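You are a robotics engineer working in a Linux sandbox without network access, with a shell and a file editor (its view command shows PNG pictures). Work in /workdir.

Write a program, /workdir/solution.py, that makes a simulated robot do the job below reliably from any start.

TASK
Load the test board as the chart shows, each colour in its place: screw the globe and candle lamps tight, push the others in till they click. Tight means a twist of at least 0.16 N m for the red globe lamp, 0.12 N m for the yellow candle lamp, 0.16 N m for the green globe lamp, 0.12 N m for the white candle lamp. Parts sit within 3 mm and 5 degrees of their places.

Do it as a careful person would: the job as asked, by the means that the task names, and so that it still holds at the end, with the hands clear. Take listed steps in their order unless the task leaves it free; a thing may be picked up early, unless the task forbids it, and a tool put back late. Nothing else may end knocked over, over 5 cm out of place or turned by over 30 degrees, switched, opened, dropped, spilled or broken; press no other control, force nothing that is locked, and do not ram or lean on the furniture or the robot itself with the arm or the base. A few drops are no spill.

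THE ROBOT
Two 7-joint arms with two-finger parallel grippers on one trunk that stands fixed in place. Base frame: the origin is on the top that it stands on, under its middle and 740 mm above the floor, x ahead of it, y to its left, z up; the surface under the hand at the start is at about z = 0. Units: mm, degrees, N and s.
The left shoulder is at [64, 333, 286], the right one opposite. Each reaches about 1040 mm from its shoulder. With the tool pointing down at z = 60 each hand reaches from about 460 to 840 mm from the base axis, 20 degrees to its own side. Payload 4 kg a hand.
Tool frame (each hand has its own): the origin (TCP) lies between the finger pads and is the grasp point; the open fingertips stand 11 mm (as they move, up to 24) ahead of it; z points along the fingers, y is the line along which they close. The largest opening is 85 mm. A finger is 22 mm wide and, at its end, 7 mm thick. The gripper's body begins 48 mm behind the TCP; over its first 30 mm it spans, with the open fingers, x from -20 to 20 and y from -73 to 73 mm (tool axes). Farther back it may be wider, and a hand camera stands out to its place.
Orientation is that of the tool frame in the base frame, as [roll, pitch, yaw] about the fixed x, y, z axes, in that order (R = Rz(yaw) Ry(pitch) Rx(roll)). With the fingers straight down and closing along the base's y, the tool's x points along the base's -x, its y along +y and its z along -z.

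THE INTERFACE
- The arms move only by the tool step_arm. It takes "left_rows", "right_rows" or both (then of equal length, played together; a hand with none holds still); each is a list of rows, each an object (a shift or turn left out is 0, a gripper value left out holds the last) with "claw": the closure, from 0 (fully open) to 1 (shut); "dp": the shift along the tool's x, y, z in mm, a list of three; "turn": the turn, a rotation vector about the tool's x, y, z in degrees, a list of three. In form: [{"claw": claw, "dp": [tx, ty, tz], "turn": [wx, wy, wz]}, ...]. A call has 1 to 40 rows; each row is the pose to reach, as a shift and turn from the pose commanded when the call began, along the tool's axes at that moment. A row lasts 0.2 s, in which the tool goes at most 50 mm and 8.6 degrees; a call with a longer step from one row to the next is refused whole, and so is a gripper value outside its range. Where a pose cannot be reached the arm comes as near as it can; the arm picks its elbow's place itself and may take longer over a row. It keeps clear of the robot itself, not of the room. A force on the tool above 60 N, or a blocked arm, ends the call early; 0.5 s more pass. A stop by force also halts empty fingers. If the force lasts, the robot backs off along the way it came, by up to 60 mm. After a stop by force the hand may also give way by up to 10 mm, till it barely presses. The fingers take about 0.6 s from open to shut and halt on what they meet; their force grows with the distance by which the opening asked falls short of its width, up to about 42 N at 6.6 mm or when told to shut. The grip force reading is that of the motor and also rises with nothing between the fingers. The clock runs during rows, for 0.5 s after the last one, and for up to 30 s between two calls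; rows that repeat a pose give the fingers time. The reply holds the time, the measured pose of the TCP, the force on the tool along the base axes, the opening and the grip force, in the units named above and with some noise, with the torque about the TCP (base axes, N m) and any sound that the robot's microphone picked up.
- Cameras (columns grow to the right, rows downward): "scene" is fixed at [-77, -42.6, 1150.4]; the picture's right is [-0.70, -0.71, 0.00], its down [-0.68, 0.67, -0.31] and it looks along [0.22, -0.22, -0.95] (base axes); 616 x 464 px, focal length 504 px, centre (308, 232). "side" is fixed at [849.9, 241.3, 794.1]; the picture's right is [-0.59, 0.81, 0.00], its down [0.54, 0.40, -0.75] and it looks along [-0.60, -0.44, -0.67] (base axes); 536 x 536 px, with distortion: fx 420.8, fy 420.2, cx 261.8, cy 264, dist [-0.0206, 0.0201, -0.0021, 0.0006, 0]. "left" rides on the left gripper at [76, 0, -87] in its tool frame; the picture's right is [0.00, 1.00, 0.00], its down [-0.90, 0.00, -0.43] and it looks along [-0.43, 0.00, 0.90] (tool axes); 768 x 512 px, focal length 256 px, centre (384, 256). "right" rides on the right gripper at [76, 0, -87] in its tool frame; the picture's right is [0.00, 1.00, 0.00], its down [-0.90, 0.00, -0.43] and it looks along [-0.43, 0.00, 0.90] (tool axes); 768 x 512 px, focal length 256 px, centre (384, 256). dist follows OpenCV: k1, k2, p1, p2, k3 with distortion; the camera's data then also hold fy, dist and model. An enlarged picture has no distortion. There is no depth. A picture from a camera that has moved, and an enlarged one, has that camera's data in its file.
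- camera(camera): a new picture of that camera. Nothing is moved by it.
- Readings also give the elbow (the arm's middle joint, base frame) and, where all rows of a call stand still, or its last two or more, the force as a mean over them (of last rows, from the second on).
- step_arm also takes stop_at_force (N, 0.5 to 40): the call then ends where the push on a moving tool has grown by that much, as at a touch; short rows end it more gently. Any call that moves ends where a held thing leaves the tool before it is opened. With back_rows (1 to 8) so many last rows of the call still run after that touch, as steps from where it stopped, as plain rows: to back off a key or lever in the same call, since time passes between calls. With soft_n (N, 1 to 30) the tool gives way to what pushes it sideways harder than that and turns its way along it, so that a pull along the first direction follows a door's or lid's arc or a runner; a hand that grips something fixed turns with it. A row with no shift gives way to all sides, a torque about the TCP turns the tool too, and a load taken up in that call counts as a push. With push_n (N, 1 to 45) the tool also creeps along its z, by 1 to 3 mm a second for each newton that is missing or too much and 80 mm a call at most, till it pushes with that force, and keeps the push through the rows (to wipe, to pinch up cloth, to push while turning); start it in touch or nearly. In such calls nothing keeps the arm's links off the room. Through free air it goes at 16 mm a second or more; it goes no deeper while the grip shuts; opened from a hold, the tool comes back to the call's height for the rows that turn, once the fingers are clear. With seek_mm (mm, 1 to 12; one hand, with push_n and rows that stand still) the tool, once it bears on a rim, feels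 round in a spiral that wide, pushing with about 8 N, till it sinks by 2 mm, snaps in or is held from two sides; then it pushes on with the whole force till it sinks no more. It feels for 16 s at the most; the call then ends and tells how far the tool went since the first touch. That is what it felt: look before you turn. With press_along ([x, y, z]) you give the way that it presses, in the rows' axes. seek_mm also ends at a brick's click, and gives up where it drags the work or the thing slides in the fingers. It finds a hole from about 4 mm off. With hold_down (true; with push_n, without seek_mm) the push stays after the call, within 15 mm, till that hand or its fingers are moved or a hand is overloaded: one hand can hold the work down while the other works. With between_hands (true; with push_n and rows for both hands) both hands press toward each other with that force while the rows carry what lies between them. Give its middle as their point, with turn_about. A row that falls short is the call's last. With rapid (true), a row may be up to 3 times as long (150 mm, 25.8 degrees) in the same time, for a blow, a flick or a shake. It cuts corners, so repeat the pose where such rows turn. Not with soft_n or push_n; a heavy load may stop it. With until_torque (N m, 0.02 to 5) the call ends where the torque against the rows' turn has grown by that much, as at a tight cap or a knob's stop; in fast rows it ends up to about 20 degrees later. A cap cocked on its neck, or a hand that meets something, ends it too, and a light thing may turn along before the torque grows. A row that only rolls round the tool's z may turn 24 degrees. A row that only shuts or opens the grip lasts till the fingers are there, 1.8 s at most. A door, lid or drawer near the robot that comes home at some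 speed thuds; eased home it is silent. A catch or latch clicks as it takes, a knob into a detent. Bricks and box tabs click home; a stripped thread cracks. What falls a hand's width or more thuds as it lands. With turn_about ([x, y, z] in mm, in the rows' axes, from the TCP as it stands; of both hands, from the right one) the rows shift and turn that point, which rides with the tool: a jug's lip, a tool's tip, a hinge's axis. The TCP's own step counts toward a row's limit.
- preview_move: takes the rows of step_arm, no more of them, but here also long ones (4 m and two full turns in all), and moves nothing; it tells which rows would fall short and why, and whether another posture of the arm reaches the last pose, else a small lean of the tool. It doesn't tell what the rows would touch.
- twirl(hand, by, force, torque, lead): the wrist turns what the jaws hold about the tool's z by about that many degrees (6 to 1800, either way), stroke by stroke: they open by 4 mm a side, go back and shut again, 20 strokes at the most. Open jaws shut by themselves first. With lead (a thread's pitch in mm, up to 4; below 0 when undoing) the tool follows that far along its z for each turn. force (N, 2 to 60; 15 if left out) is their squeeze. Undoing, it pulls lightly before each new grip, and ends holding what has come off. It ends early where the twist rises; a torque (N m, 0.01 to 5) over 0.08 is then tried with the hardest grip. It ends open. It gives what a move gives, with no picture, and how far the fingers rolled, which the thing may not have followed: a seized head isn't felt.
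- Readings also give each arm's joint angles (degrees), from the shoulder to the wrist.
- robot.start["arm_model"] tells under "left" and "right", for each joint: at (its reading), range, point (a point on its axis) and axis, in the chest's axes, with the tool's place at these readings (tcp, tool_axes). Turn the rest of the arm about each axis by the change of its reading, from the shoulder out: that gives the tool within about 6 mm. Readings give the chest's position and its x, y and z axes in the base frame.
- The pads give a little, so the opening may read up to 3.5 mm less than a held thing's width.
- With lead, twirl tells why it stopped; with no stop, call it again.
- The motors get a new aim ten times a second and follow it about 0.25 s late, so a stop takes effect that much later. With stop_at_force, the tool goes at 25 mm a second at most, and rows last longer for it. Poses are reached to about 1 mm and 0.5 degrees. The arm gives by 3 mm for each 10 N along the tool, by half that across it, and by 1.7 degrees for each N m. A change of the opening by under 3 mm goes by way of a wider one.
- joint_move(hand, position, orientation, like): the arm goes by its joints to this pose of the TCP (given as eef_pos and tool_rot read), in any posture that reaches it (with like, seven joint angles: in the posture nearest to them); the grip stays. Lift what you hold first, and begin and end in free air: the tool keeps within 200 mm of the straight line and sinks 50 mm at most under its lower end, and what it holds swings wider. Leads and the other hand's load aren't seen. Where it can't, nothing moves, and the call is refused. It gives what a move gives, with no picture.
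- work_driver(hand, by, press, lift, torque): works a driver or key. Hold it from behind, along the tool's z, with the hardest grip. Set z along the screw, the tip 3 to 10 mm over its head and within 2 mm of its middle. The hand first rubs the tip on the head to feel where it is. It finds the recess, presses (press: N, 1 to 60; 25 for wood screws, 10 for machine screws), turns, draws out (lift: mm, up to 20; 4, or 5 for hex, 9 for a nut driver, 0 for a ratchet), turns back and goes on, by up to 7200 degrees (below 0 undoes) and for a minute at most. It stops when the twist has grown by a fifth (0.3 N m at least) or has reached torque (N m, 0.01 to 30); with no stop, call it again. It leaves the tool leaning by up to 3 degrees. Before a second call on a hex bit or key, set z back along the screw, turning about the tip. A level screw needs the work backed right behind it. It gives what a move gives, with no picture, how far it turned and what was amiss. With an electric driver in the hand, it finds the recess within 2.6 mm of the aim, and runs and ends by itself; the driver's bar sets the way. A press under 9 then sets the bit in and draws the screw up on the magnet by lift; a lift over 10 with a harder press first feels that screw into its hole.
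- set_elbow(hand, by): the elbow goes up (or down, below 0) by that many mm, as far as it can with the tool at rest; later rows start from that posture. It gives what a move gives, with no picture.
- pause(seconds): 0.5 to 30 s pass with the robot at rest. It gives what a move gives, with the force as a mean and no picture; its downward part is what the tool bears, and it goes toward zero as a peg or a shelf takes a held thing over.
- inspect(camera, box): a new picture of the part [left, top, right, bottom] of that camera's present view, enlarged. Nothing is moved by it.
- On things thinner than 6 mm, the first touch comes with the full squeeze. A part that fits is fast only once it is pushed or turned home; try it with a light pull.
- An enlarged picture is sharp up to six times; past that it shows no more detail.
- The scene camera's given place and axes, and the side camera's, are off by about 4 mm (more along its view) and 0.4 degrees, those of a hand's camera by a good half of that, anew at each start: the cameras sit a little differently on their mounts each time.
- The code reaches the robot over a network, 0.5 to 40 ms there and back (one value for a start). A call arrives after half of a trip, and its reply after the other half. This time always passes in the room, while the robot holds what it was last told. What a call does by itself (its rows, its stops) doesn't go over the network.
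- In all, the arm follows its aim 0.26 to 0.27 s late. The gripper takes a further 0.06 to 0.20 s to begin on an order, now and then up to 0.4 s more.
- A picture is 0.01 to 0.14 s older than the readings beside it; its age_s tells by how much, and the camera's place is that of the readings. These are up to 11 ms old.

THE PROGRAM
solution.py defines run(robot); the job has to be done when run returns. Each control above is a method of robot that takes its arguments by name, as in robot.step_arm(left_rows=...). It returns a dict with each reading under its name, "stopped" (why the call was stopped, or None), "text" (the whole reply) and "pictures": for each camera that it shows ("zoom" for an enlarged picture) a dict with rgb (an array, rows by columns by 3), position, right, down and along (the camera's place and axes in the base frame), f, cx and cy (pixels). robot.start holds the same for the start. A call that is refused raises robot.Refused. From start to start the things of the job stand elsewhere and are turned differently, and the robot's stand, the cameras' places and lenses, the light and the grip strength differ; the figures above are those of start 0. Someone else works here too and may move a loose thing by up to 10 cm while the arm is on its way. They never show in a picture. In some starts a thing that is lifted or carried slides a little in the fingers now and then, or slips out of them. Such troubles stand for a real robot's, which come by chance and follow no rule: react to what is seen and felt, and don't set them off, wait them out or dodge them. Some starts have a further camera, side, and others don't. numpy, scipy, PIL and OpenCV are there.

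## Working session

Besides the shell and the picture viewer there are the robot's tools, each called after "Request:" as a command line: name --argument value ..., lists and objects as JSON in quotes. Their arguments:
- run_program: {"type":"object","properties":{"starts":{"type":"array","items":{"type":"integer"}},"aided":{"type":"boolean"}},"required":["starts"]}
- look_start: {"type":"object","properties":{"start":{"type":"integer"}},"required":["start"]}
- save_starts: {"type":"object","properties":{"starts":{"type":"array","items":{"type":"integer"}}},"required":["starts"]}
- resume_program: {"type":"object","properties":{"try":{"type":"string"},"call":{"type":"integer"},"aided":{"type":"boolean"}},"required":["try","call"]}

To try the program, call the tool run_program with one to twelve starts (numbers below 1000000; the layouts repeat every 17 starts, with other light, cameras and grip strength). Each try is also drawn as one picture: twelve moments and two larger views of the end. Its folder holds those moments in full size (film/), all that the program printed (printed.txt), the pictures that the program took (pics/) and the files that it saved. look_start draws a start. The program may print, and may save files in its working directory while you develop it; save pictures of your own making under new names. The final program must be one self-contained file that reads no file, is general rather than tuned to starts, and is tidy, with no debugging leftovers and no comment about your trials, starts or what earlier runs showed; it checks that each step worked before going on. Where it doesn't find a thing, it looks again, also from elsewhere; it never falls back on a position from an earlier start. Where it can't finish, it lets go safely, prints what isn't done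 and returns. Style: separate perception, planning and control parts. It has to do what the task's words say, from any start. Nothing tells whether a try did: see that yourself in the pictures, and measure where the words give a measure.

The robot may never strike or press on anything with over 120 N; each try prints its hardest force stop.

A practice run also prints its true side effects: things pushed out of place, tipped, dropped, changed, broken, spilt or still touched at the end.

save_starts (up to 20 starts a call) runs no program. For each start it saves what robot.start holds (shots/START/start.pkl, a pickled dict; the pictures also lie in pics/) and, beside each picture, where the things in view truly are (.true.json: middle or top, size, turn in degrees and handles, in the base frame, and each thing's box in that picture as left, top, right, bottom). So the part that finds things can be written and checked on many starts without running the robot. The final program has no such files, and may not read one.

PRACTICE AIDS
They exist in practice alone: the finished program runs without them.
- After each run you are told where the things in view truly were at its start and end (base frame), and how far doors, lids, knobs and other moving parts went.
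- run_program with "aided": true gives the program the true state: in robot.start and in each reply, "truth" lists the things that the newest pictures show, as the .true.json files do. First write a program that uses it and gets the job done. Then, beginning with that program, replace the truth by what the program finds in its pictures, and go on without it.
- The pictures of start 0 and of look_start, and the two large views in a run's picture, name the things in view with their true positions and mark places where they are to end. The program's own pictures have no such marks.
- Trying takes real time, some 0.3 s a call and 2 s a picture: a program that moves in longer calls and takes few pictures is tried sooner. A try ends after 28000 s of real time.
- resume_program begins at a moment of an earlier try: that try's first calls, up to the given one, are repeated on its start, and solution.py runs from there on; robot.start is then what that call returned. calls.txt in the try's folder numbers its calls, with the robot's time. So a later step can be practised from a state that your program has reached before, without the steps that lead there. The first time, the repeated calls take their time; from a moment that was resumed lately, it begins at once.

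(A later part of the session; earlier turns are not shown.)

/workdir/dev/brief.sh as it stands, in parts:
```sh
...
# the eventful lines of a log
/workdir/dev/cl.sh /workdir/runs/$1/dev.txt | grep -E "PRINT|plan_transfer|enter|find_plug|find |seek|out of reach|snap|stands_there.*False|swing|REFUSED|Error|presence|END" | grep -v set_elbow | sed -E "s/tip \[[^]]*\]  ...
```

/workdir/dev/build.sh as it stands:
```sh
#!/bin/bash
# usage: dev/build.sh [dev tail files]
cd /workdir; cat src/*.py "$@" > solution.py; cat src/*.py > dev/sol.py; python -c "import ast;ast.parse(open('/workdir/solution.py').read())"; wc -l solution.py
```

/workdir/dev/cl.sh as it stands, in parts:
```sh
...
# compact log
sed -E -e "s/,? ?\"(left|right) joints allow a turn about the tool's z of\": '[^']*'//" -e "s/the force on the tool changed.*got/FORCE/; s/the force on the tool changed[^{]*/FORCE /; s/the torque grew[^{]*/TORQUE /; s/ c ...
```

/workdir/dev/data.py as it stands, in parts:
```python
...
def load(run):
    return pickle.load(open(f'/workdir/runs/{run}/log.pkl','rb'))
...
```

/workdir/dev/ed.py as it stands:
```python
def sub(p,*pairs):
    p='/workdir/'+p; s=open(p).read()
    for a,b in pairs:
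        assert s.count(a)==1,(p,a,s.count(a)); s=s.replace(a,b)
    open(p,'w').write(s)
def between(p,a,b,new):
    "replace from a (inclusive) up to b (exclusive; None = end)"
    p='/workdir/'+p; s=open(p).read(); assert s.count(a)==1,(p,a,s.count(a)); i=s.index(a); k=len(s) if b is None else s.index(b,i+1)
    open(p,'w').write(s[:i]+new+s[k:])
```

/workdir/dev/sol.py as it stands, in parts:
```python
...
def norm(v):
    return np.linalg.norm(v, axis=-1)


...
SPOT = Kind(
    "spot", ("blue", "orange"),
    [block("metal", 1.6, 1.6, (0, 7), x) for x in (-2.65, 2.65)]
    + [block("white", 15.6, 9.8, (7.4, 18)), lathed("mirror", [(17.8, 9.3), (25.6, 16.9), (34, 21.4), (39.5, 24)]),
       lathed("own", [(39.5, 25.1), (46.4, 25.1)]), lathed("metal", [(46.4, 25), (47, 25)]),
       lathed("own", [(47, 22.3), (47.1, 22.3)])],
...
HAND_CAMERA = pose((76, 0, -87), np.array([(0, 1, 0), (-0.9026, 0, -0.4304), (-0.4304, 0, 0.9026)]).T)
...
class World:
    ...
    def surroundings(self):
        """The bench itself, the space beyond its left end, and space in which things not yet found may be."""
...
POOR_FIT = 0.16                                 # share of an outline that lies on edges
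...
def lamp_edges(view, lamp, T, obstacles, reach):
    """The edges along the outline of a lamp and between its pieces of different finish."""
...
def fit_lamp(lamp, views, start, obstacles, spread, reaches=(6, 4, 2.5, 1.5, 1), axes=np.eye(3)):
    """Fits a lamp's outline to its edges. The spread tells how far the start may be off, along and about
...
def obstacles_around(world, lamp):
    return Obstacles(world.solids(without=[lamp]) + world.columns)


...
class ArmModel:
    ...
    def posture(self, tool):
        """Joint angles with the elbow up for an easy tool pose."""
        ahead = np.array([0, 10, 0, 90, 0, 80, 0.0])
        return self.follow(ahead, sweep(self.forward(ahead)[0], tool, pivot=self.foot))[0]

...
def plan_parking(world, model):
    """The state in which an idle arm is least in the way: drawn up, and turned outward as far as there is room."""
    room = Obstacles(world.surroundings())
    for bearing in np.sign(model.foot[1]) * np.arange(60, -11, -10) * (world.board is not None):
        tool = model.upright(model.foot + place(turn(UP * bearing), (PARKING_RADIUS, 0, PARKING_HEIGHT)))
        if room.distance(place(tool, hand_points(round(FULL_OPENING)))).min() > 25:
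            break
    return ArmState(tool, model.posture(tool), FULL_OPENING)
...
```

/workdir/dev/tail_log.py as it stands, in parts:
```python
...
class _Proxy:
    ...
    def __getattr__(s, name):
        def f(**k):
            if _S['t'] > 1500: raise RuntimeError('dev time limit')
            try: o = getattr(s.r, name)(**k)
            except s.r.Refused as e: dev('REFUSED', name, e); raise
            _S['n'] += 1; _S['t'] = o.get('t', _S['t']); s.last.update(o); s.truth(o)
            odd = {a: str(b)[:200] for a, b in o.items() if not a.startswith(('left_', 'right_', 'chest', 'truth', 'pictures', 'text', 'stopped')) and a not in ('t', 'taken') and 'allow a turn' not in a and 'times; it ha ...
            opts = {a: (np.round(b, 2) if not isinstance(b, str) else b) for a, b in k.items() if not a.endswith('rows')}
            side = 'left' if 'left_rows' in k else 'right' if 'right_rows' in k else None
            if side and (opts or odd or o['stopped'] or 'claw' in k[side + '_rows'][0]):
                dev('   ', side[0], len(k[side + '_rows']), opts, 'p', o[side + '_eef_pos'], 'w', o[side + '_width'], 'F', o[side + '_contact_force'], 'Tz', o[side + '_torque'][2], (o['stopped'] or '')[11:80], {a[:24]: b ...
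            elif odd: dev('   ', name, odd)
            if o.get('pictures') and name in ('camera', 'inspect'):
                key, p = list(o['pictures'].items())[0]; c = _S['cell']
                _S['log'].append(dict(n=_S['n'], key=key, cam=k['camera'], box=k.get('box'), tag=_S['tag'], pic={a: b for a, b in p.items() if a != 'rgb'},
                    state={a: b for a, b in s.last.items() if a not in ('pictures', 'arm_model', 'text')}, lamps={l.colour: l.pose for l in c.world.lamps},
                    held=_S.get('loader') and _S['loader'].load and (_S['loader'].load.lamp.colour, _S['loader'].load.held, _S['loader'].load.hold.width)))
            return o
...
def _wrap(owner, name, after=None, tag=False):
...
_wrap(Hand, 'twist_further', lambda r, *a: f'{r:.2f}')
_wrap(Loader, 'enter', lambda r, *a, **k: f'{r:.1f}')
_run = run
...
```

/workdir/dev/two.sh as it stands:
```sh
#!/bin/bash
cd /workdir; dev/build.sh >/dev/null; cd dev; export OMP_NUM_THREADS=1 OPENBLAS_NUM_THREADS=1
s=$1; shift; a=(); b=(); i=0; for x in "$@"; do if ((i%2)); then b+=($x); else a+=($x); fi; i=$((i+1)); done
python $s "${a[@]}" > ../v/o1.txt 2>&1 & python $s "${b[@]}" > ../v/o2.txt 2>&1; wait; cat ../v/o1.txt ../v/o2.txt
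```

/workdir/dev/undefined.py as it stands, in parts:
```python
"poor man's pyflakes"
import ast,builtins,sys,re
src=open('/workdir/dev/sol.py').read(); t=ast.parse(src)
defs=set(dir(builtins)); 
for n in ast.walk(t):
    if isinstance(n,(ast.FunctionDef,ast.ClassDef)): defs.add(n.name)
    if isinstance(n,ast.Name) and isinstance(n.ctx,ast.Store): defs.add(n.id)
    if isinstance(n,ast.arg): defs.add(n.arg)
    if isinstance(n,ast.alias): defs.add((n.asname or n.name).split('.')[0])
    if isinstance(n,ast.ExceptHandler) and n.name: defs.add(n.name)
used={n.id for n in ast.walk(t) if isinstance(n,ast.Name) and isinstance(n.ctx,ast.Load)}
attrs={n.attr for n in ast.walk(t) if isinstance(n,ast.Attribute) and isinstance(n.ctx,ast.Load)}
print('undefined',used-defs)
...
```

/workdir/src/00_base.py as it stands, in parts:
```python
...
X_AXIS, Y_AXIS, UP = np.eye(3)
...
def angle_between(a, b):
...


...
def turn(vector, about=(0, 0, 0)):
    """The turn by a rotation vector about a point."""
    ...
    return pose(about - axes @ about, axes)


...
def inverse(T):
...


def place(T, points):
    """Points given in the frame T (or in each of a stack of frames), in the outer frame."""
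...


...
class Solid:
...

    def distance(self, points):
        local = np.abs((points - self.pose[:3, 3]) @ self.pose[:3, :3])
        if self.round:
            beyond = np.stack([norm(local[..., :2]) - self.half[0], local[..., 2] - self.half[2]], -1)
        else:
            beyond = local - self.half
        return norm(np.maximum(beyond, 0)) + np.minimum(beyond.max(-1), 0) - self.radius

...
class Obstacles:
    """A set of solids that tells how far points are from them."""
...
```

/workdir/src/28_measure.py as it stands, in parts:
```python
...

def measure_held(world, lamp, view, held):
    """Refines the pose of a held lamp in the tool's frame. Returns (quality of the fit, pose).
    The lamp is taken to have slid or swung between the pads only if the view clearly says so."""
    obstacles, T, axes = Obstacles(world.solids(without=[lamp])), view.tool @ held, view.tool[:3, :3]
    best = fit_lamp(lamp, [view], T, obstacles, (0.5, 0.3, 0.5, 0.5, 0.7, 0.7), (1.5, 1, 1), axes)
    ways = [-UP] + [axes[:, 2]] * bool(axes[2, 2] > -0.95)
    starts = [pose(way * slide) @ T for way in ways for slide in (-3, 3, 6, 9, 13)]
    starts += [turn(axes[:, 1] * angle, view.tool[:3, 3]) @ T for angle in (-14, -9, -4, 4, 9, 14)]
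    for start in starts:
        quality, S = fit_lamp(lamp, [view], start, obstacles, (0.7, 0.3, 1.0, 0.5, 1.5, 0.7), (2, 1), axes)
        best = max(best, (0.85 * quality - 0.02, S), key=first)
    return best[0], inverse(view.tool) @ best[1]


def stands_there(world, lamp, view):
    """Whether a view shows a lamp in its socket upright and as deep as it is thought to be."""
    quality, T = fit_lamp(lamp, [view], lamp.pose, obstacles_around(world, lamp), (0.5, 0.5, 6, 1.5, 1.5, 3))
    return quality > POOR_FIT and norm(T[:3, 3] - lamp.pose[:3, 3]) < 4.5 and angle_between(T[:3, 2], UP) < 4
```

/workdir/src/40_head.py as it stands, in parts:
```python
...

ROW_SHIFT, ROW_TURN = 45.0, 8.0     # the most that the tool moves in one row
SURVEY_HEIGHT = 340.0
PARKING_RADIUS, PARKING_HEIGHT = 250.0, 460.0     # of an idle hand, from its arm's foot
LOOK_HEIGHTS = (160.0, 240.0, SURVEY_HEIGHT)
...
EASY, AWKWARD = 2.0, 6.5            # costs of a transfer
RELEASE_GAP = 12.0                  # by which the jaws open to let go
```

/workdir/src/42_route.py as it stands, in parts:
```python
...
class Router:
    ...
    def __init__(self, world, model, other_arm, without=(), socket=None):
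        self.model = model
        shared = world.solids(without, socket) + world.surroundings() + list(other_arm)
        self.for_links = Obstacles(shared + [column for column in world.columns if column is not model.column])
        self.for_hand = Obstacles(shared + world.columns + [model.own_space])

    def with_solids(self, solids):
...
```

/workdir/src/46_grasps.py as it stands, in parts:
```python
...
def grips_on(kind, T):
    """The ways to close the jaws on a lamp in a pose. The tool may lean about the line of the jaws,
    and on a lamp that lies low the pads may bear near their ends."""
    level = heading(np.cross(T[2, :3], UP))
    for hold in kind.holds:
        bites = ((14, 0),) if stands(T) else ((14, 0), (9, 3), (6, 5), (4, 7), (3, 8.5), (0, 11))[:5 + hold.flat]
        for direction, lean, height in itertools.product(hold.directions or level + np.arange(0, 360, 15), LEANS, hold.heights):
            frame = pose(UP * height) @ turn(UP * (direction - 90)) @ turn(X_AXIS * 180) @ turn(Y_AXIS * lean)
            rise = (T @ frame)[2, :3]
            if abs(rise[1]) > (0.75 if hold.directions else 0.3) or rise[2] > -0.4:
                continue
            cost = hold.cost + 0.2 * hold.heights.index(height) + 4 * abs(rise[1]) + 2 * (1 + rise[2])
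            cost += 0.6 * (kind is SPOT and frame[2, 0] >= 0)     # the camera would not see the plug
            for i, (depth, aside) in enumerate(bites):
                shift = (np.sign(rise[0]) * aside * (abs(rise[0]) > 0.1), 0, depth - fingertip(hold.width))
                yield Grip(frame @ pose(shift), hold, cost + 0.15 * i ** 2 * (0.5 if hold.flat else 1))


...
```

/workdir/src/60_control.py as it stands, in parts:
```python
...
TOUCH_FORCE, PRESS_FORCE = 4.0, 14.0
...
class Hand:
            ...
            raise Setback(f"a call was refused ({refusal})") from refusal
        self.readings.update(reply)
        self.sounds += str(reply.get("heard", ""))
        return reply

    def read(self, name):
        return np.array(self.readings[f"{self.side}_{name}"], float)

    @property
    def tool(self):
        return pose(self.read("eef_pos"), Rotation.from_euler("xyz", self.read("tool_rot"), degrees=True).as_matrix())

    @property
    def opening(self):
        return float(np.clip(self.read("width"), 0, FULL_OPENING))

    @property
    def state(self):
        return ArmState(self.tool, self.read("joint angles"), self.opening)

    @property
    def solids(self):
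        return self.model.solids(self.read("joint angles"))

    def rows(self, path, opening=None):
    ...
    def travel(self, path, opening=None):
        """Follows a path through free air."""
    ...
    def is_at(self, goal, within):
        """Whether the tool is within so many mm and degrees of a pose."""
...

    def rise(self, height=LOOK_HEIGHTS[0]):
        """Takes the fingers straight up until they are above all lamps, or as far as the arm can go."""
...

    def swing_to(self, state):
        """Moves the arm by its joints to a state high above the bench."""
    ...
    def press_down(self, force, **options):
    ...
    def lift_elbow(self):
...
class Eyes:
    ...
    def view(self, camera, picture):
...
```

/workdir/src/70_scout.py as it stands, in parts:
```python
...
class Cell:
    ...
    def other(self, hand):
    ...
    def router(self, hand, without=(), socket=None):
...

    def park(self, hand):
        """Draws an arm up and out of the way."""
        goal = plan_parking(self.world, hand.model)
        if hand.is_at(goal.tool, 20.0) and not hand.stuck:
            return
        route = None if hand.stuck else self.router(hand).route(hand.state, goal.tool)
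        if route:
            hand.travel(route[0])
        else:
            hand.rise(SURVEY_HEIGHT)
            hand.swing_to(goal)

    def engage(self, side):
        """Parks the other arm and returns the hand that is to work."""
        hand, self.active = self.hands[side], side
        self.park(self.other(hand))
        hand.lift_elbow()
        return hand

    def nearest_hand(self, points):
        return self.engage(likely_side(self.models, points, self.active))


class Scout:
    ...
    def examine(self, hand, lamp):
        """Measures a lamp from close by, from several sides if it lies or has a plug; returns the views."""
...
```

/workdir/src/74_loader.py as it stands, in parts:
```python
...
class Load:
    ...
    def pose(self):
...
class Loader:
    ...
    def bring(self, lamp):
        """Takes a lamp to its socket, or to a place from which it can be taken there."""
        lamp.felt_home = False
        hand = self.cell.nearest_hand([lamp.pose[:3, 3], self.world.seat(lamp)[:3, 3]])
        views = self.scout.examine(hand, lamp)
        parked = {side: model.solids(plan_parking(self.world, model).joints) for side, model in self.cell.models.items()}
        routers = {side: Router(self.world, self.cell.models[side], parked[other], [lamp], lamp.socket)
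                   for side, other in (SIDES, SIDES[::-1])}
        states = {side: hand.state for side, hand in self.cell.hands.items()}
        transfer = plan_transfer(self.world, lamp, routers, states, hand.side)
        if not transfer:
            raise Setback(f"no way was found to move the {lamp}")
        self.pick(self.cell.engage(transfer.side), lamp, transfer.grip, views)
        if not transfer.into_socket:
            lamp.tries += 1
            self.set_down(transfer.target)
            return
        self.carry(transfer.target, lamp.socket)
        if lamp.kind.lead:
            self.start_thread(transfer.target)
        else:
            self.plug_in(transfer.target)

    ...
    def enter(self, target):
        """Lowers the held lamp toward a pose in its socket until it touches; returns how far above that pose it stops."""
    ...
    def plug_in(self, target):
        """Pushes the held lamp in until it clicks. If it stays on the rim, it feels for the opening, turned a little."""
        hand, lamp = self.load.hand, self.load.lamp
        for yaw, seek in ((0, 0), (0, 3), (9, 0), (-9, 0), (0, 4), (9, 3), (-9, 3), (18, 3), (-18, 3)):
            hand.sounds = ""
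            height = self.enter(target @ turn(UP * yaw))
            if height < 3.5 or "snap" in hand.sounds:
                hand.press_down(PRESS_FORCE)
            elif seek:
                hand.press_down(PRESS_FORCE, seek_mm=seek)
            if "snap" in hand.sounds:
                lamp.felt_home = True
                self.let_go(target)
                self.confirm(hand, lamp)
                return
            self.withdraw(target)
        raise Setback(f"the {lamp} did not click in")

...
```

```bash
cd /workdir && cat > /tmp/e1.py <<'E'
import sys; sys.path.insert(0,'/workdir/dev')
from ed import *
between('src/28_measure.py','def measure_held(','def stands_there(','''def measure_held(world, lamp, view, held):
    """Refines the pose of a held lamp in the tool's frame. Returns (quality of the fit, pose).
    The lamp is taken to have slid or swung between the pads only if the view clearly says so."""
    obstacles, T, axes = Obstacles(world.solids(without=[lamp])), view.tool @ held, view.tool[:3, :3]
    ways = [(0.05, UP)] + [(0.09, axes[:, 2])] * bool(axes[2, 2] > -0.95)
    starts = [(doubt, pose(way * slide) @ T) for doubt, way in ways for slide in (-12, -9, -6, -3, 3, 6, 9, 12)]
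    starts += [(0.12, turn(axes[:, 1] * angle, view.tool[:3, 3]) @ T) for angle in (-14, -9, -4, 4, 9, 14)]
    fits = []
    for doubt, start in [(0.0, T)] + starts:
        spread, reaches = ((0.7, 0.3, 1, 0.5, 1, 0.7), (2, 1)) if doubt else ((0.5, 0.3, 0.5, 0.5, 0.7, 0.7), (1.5, 1, 1))
        quality, S = fit_lamp(lamp, [view], start, obstacles, spread, reaches, axes)
        edges = lamp_edges(view, lamp, S, obstacles, 1.0)
        fits.append((len(edges.points) if edges else 0, doubt, quality, S))
    most = max(map(first, fits)) + 30
    _, _, quality, S = max(fits, key=lambda fit: (fit[2] - POOR_FIT) * fit[0] / most - 0.8 * fit[1])
    return quality, inverse(view.tool) @ S


''')
sub('src/46_grasps.py',('''            cost += 0.6 * (kind is SPOT and frame[2, 0] >= 0)     # the camera would not see the plug
''','''            sight = angle_between(place(frame, HAND_CAMERA[:3, 3]) - kind.heart, UP)     # 0 shows only the lamp's top
            cost += 0.6 * (kind is SPOT and sight < 45) + 0.08 * max(26 - sight, 0)
'''))
sub('src/00_base.py',('''    def distance(self, points):
        local''','''    def grown(self, margin):
        return replace(self, radius=self.radius + margin)

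    def distance(self, points):
        local'''))
sub('src/42_route.py',('''        shared = world.solids(without, socket) + world.surroundings() + list(other_arm)
        self.for_links = Obstacles(shared + [column for column in world.columns if column is not model.column])
        self.for_hand = Obstacles(shared + world.columns + [model.own_space])
''','''        things = world.solids(without, socket) + world.surroundings()
        robot = list(other_arm) + world.columns
        self.for_links = Obstacles(things + [solid for solid in robot if solid is not model.column])
        self.for_hand = Obstacles(things + [solid.grown(ROBOT_MARGIN) for solid in robot] + [model.own_space])
'''))
sub('src/40_head.py',('''RELEASE_GAP = 12.0 ''','''ROBOT_MARGIN = 9.0                  # that the robot keeps between a hand and its own parts
RELEASE_GAP = 12.0 '''))
sub('src/60_control.py',('''    @property
    def solids(self):
        return self.model.solids(self.read("joint angles"))
''','''    @property
    def solids(self):
        return self.model.solids(self.read("joint angles"))

    @property
    def cramped(self):
        """Whether the arm is stuck, or has its shoulder joints wound far against each other."""
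        return self.stuck or abs(self.read("joint angles")[2]) > 75
'''))
between('src/70_scout.py','    def park(self, hand):','    def nearest_hand(','''    def park(self, hand):
        """Draws an arm up and out of the way, and gives it an easy posture."""
        goal = plan_parking(self.world, hand.model)
        if not hand.is_at(goal.tool, 20.0):
            route = None if hand.stuck else self.router(hand).route(hand.state, goal.tool)
            hand.travel(route[0]) if route else hand.rise(SWING_HEIGHT)
        if hand.cramped or not hand.is_at(goal.tool, 20.0):
            hand.swing_to(goal)

    def engage(self, side):
        """Parks the other arm and returns the hand that is to work."""
        hand, self.active = self.hands[side], side
        self.park(self.other(hand))
        if hand.cramped:
            self.park(hand)
        hand.lift_elbow()
        return hand

''')
sub('src/40_head.py',('SURVEY_HEIGHT = 340.0\n','SURVEY_HEIGHT, SWING_HEIGHT = 340.0, 400.0\n'))
sub('src/74_loader.py',('''        views = self.scout.examine(hand, lamp)
''','''        views = self.scout.examine(hand, lamp)
        self.cell.engage(hand.side)
'''),('''        for yaw, seek in ((0, 0), (0, 3), (9, 0), (-9, 0), (0, 4), (9, 3), (-9, 3), (18, 3), (-18, 3)):
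            hand.sounds = ""
            height = self.enter(target @ turn(UP * yaw))
            if height < 3.5 or "snap" in hand.sounds:
                hand.press_down(PRESS_FORCE)
            elif seek:
''','''        attempts = [(0, 0), (0, 3), (0, 0), (0, 4)]
        attempts += [(9, 0), (-9, 0), (9, 3), (-9, 3), (18, 3), (-18, 3)] * (not lamp.kind.steady)
        for yaw, seek in attempts:
            hand.sounds = ""
            if self.enter(target @ turn(UP * yaw)) < 8:
                hand.press_down(PRESS_FORCE)
            if seek and "snap" not in hand.sounds:
'''))
E
python /tmp/e1.py && dev/build.sh && grep -E "enter|seek|snap|push_n" runs/011_start{1,4,11,16}/dev.txt | sed -E "s/runs.011_start//; s/dev.txt//; s/'press_along': array\([^)]*\),? ?//; s/,? ?\"(left|right) joints allow[^']*'[^']*'//; s/cpu.*//; s/the force on the tool changed[^{]*/FORCE /" | cut -c1-220 | head -60
```

```text
2342 solution.py
1/:[98 240s]    enter 0.7 
1/:[134 298s]    enter 0.9 
1/:[215 438s]    enter 0.2 
1/:[296 619s]    enter 1.0 
1/:[353 722s]     r 11 {'stop_at_force': np.float64(4.0)} p [242.0, -44.8, 83.1] w 16.2 F [0.3, -2.7, -0.6] Tz 0.02 row 10 (right hand): FORCE {'heard': 'snap'}
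1/:[353 722s]    enter 1.0 
1/:[354 723s]     r 4 {'push_n': np.float64(14.0), } p [241.8, -44.6, 82.8] w 16.2 F [2.1, -4.0, 14.2] Tz 0.0  
1/:[378 759s]    enter 8.3 
1/:[382 764s]     r 11 {'stop_at_force': np.float64(4.0)} p [250.1, -120.5, 82.0] w 48.1 F [-2.3, 3.4, -0.4] Tz 0.1 row 10 (right hand): FORCE {'heard': 'snap'}
1/:[382 764s]    enter -0.1 
1/:[383 765s]     r 4 {'push_n': np.float64(14.0), } p [250.1, -120.4, 82.0] w 48.1 F [-4.2, 1.3, 12.4] Tz -0.02  
1/:[402 793s]     r 12 {'stop_at_force': np.float64(4.0)} p [248.8, -0.1, 116.7] w 12.0 F [0.7, 0.6, -1.1] Tz 0.0 row 12 (right hand): FORCE {'heard': 'snap'}
1/:[402 793s]    enter 0.2 
1/:[403 794s]     r 4 {'push_n': np.float64(14.0), } p [248.7, -0.1, 116.7] w 12.0 F [2.1, -3.4, 14.6] Tz 0.0  
1/:[429 833s]    enter 6.4 
1/:[435 839s]     l 11 {'stop_at_force': np.float64(4.0)} p [250.5, -239.8, 79.1] w 48.6 F [-0.3, -0.1, -0.7] Tz -0.06 row 11 (left hand): FORCE {'heard': 'snap'}
1/:[435 839s]    enter 0.3 
1/:[436 841s]     l 4 {'push_n': np.float64(14.0), } p [250.6, -239.8, 79.1] w 48.6 F [-1.8, 5.0, 14.9] Tz -0.04  
1/:[462 874s]     l 11 {'stop_at_force': np.float64(4.0)} p [249.2, -180.0, 80.1] w 16.5 F [0.4, -0.7, -2.3] Tz 0.0 row 10 (left hand): FORCE {'heard': 'snap'}
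1/:[462 874s]    enter 0.5 
1/:[463 875s]     l 4 {'push_n': np.float64(14.0), } p [249.2, -180.1, 80.0] w 16.5 F [-0.7, 5.3, 14.7] Tz 0.0  
1/:[485 901s]     l 12 {'stop_at_force': np.float64(4.0)} p [248.6, -296.9, 115.4] w 12.1 F [0.0, 0.6, 0.3] Tz 0.0 row 12 (left hand): FORCE {'heard': 'snap'}
1/:[485 901s]    enter -1.1 
1/:[486 902s]     l 4 {'push_n': np.float64(14.0), } p [248.6, -296.9, 115.4] w 12.1 F [-0.9, 6.7, 13.9] Tz -0.02  
4/:[86 171s]    enter 0.9 
4/:[139 272s]    enter 1.4 
4/:[188 361s]    enter 1.1 
4/:[238 451s]    enter -0.3 
4/:[285 533s]     l 11 {'stop_at_force': np.float64(4.0)} p [249.7, -242.3, 78.7] w 48.1 F [-2.7, -0.8, -1.5] Tz -0.07 row 11 (left hand): FORCE {'heard': 'snap'}
4/:[285 533s]    enter 0.4 
4/:[286 535s]     l 4 {'push_n': np.float64(14.0), } p [249.7, -242.3, 78.7] w 48.1 F [-4.1, 5.5, 16.2] Tz -0.08  
4/:[306 564s]     l 10 {'stop_at_force': np.float64(4.0)} p [249.7, -181.1, 79.6] w 16.2 F [1.4, -5.3, 0.2] Tz 0.01 row 9 (left hand): FORCE {'heard': 'snap'}
4/:[306 564s]    enter 0.7 
4/:[307 566s]     l 4 {'push_n': np.float64(14.0), } p [249.7, -181.1, 79.6] w 16.2 F [-1.1, -0.1, 16.4] Tz 0.0  
4/:[330 594s]     l 12 {'stop_at_force': np.float64(4.0)} p [249.0, -0.6, 117.2] w 12.1 F [-1.8, -3.7, -3.4] Tz 0.04 row 11 (left hand): FORCE {'heard': 'snap'}
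4/:[330 594s]    enter 0.7 
4/:[331 596s]     l 4 {'push_n': np.float64(14.0), } p [249.1, -0.6, 117.2] w 12.1 F [-3.2, -0.1, 13.4] Tz 0.04  
4/:[410 811s]     l 11 {'stop_at_force': np.float64(4.0)} p [239.3, -117.6, 80.9] w 49.3 F [-0.9, -1.1, -0.9] Tz 0.0 row 11 (left hand): FORCE {'heard': 'snap'}
4/:[410 811s]    enter 0.2 
4/:[411 812s]     l 4 {'push_n': np.float64(14.0), } p [239.2, -117.6, 80.8] w 49.3 F [0.4, 3.8, 14.2] Tz 0.01  
4/:[438 856s]     r 10 {'stop_at_force': np.float64(4.0)} p [249.3, -59.7, 80.2] w 16.4 F [-1.6, 0.2, -1.8] Tz 0.0 row 9 (right hand): FORCE {'heard': 'snap'}
4/:[438 856s]    enter 0.6 
4/:[439 857s]     r 4 {'push_n': np.float64(14.0), } p [249.3, -59.7, 80.2] w 16.4 F [-4.4, -2.3, 13.6] Tz 0.01  
4/:[460 884s]     r 11 {'stop_at_force': np.float64(4.0)} p [250.7, -300.4, 116.3] w 26.2 F [0.2, 0.4, -3.9] Tz 0.01 row 11 (right hand): FORCE {'heard': 'snap'}
4/:[460 884s]    enter 0.3 
4/:[461 885s]     r 4 {'push_n': np.float64(14.0), } p [250.8, -300.4, 116.3] w 26.2 F [-2.2, -0.2, 12.4] Tz -0.03  
11/:[53 118s]    enter -0.1 
11/:[138 255s]    enter 0.1 
11/:[228 392s]    enter -0.4 
11/:[301 511s]    enter 0.2 
11/:[423 742s]    enter 13.9 
11/:[427 746s]    enter 14.7 
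11/:[428 749s]     l 4 {'push_n': np.float64(14.0), 'seek_mm': np.int64(3)} p [230.2, -50.0, 69.9] w 32.5 F [1.2, -0.6, 1.1] Tz 0.01 row 4 (left hand): it sank and bears again, or is held from two sides {'the left tool w
11/:[452 780s]    enter 7.4 
11/:[456 785s]    enter 7.6 
11/:[457 788s]     l 4 {'push_n': np.float64(14.0), 'seek_mm': np.int64(3)} p [249.9, 130.9, 78.9] w 48.2 F [-0.7, 0.7, 1.0] Tz 0.02 row 4 (left hand): it sank and bears again, or is held from two sides {'the left tool w
11/:[483 825s]    enter 5.7 
11/:[490 832s]    enter 6.5 
11/:[491 834s]     l 4 {'push_n': np.float64(14.0), 'seek_mm': np.int64(3)} p [248.8, 8.2, 77.9] w 48.3 F [0.3, 0.6, 1.3] Tz -0.01 row 4 (left hand): it sank and bears again, or is held from two sides {'the left tool wen
11/:[515 865s]     l 10 {'stop_at_force': np.float64(4.0)} p [249.1, 69.7, 80.7] w 16.4 F [1.1, -0.1, 0.5] Tz 0.0 row 9 (left hand): FORCE {'heard': 'snap'}
```

```bash
cd /workdir && cat > /tmp/e2.py <<'E'
import sys; sys.path.insert(0,'/workdir/dev')
from ed import *
sub('src/74_loader.py',('''target @ turn(UP * yaw)) < 8:''','''target @ turn(UP * yaw)) < 3.5 or "snap" in hand.sounds:'''))
E
python /tmp/e2.py; grep -n "stands_there.*False" -B6 -A6 runs/011_start16/dev.txt | cut -c1-220; time dev/two.sh g1.py 1 2 6 16
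```

```text
369-[438 764s]    measure_held blue q 0.69 d [-0.4 -0.1  0.1] [ 0.1 -0.1  0. ] tip [247.6  30.   68.7] tilt 0.1 yaw 89.9 ERR(0) [-0.3  0.  -4.8] tilt 2 dyaw 1.9 cpu 0.8
370-[442 770s]     r 11 {'stop_at_force': np.float64(4.0)} p [245.3, 31.4, 82.5] w 48.6 F [-1.7, 0.4, -3.8] Tz -0.04 row 11 (right hand): the force on the tool changed by as much as was  {'heard': 'snap'}
371-[442 770s]    enter -4.2 cpu 0.8
372-[443 771s]     r 4 {'push_n': np.float64(14.0), 'press_along': array([-0.2, -0. ,  1. ])} p [244.9, 31.5, 82.3] w 48.6 F [-3.3, -3.8, 13.1] Tz -0.08  
373-[444 772s]     r 1 {} p [244.9, 31.5, 82.3] w 60.5 F [0.4, -1.1, 0.3] Tz 0.0  
374-[444 772s] >> confirm:blue
375:[446 774s]    stands_there blue False tip [249.  30.  28.] tilt 0.0 yaw 90.0 ERR(0) [-0.  -0.  -0.4] tilt 0 dyaw 2.0 cpu 0.3
376-[446 774s] PRINT Setback: the blue spot lamp does not look home in its socket.
377-[446 774s] >> recover
378-[447 775s] >> find_again:blue
379-[449 783s]     l 13 {} p [492.2, 253.4, 337.4] w 85.1 F [-1.4, -0.3, -0.2] Tz -0.02  
380-[451 785s]     l 5 {} p [601.6, 132.4, 341.5] w 85.1 F [-0.8, 0.5, 0.5] Tz -0.03  
381-[453 786s]     l 4 {} p [442.1, 111.1, 339.8] w 85.1 F [0.6, 0.8, -0.3] Tz 0.04  
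1 by-150 red:r0c0.3 gre:r0c0.3 yel:l0c0.3 whi:r36c2.9 pin*:r54c4.7 blu:r12c0.3 ora:l12c0.4 pur:l0c0.0 bla:l0c0.1 tea:l0c0.5 5s
6 by-250 red:r0c0.2 gre:r0c0.3 yel:r12c1.6 whi:r0c0.2 blu:r12c0.5 ora:l12c1.0 pin:r12c0.4 pur:l0c0.1 bla:l54c6.3 tea:r24c1.0 11s
2 by-50 red:r0c0.2 gre:l0c0.3 yel:r0c0.3 whi:r45c3.7 blu:r12c0.4 ora:r12c0.4 pin:l0c0.0 pur:r0c0.1 bla:r0c0.1 tea:l36c2.0 4s
16 by0 red:r0c0.3 gre:l0c0.3 yel:r0c0.2 whi:r24c2.2 blu*:r90c3.0->[ 202. -448.]T64:r24c2.4 ora:l12c0.4 pin:l0c0.2 pur:r36c2.2 bla:r24c1.5 tea:l0c0.1 6s
real	0m17.351s
user	0m28.039s
sys	0m0.433s
```

```bash
cd /workdir && cat > /tmp/e3.py <<'E'
import sys; sys.path.insert(0,'/workdir/dev')
from ed import *
between('src/28_measure.py','def stands_there(',None,'''def stands_there(world, lamp, view):
    """Whether a view shows a lamp in its socket upright and as deep as it is thought to be."""
    obstacles = obstacles_around(world, lamp)
    there, _ = fit_lamp(lamp, [view], lamp.pose, obstacles, (0.5, 0.5, 0.7, 0.7, 0.7, 3), (1.5, 1, 1))
    quality, T = fit_lamp(lamp, [view], lamp.pose, obstacles, (0.5, 0.5, 6, 1.5, 1.5, 3))
    if there > max(0.85 * quality, POOR_FIT):
        return True
    return quality > POOR_FIT and norm(T[:3, 3] - lamp.pose[:3, 3]) < 4.5 and angle_between(T[:3, 2], UP) < 4


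''')
sub('dev/tail_log.py',("_S['t'] > 1500","_S['t'] > 1700"),("_wrap(Loader, 'enter', lambda r, *a, **k: f'{r:.1f}')","_wrap(Loader, 'enter', lambda r, s, T: f'{r:.1f} off {s.load.pose[:2, 3] - T[:2, 3]}')"))
E
python /tmp/e3.py; dev/build.sh dev/tail_log.py; python dev/undefined.py | head
```

```text
2420 solution.py
undefined set()
unused ['SHEET_X', '_', '__init__', '__str__', 'run']
odd attrs ['Counter', 'Refused', 'append', 'argmax', 'as_euler', 'as_matrix', 'as_rotvec', 'astype', 'cached_property', 'choice', 'clip', 'default_rng', 'dirichlet', 'equations', 'from_euler', 'from_matrix', 'from_rotvec', 'get', 'heapify', 'heappop', 'heappush', 'index', 'inspect', 'islice', 'items', 'join', 'lru_cache', 'mean', 'ndim', 'normal', 'permutations', 'pop', 'prod', 'product', 'ravel', 'reshape', 'shape', 'simplices', 'solve', 'suppress', 'tobytes', 'tolist', 'uniform', 'update']
long [602, 618, 738, 872, 960, 1019, 1103, 1441, 1478, 1517, 1599, 1790, 2092, 2168, 2184, 2316]
```

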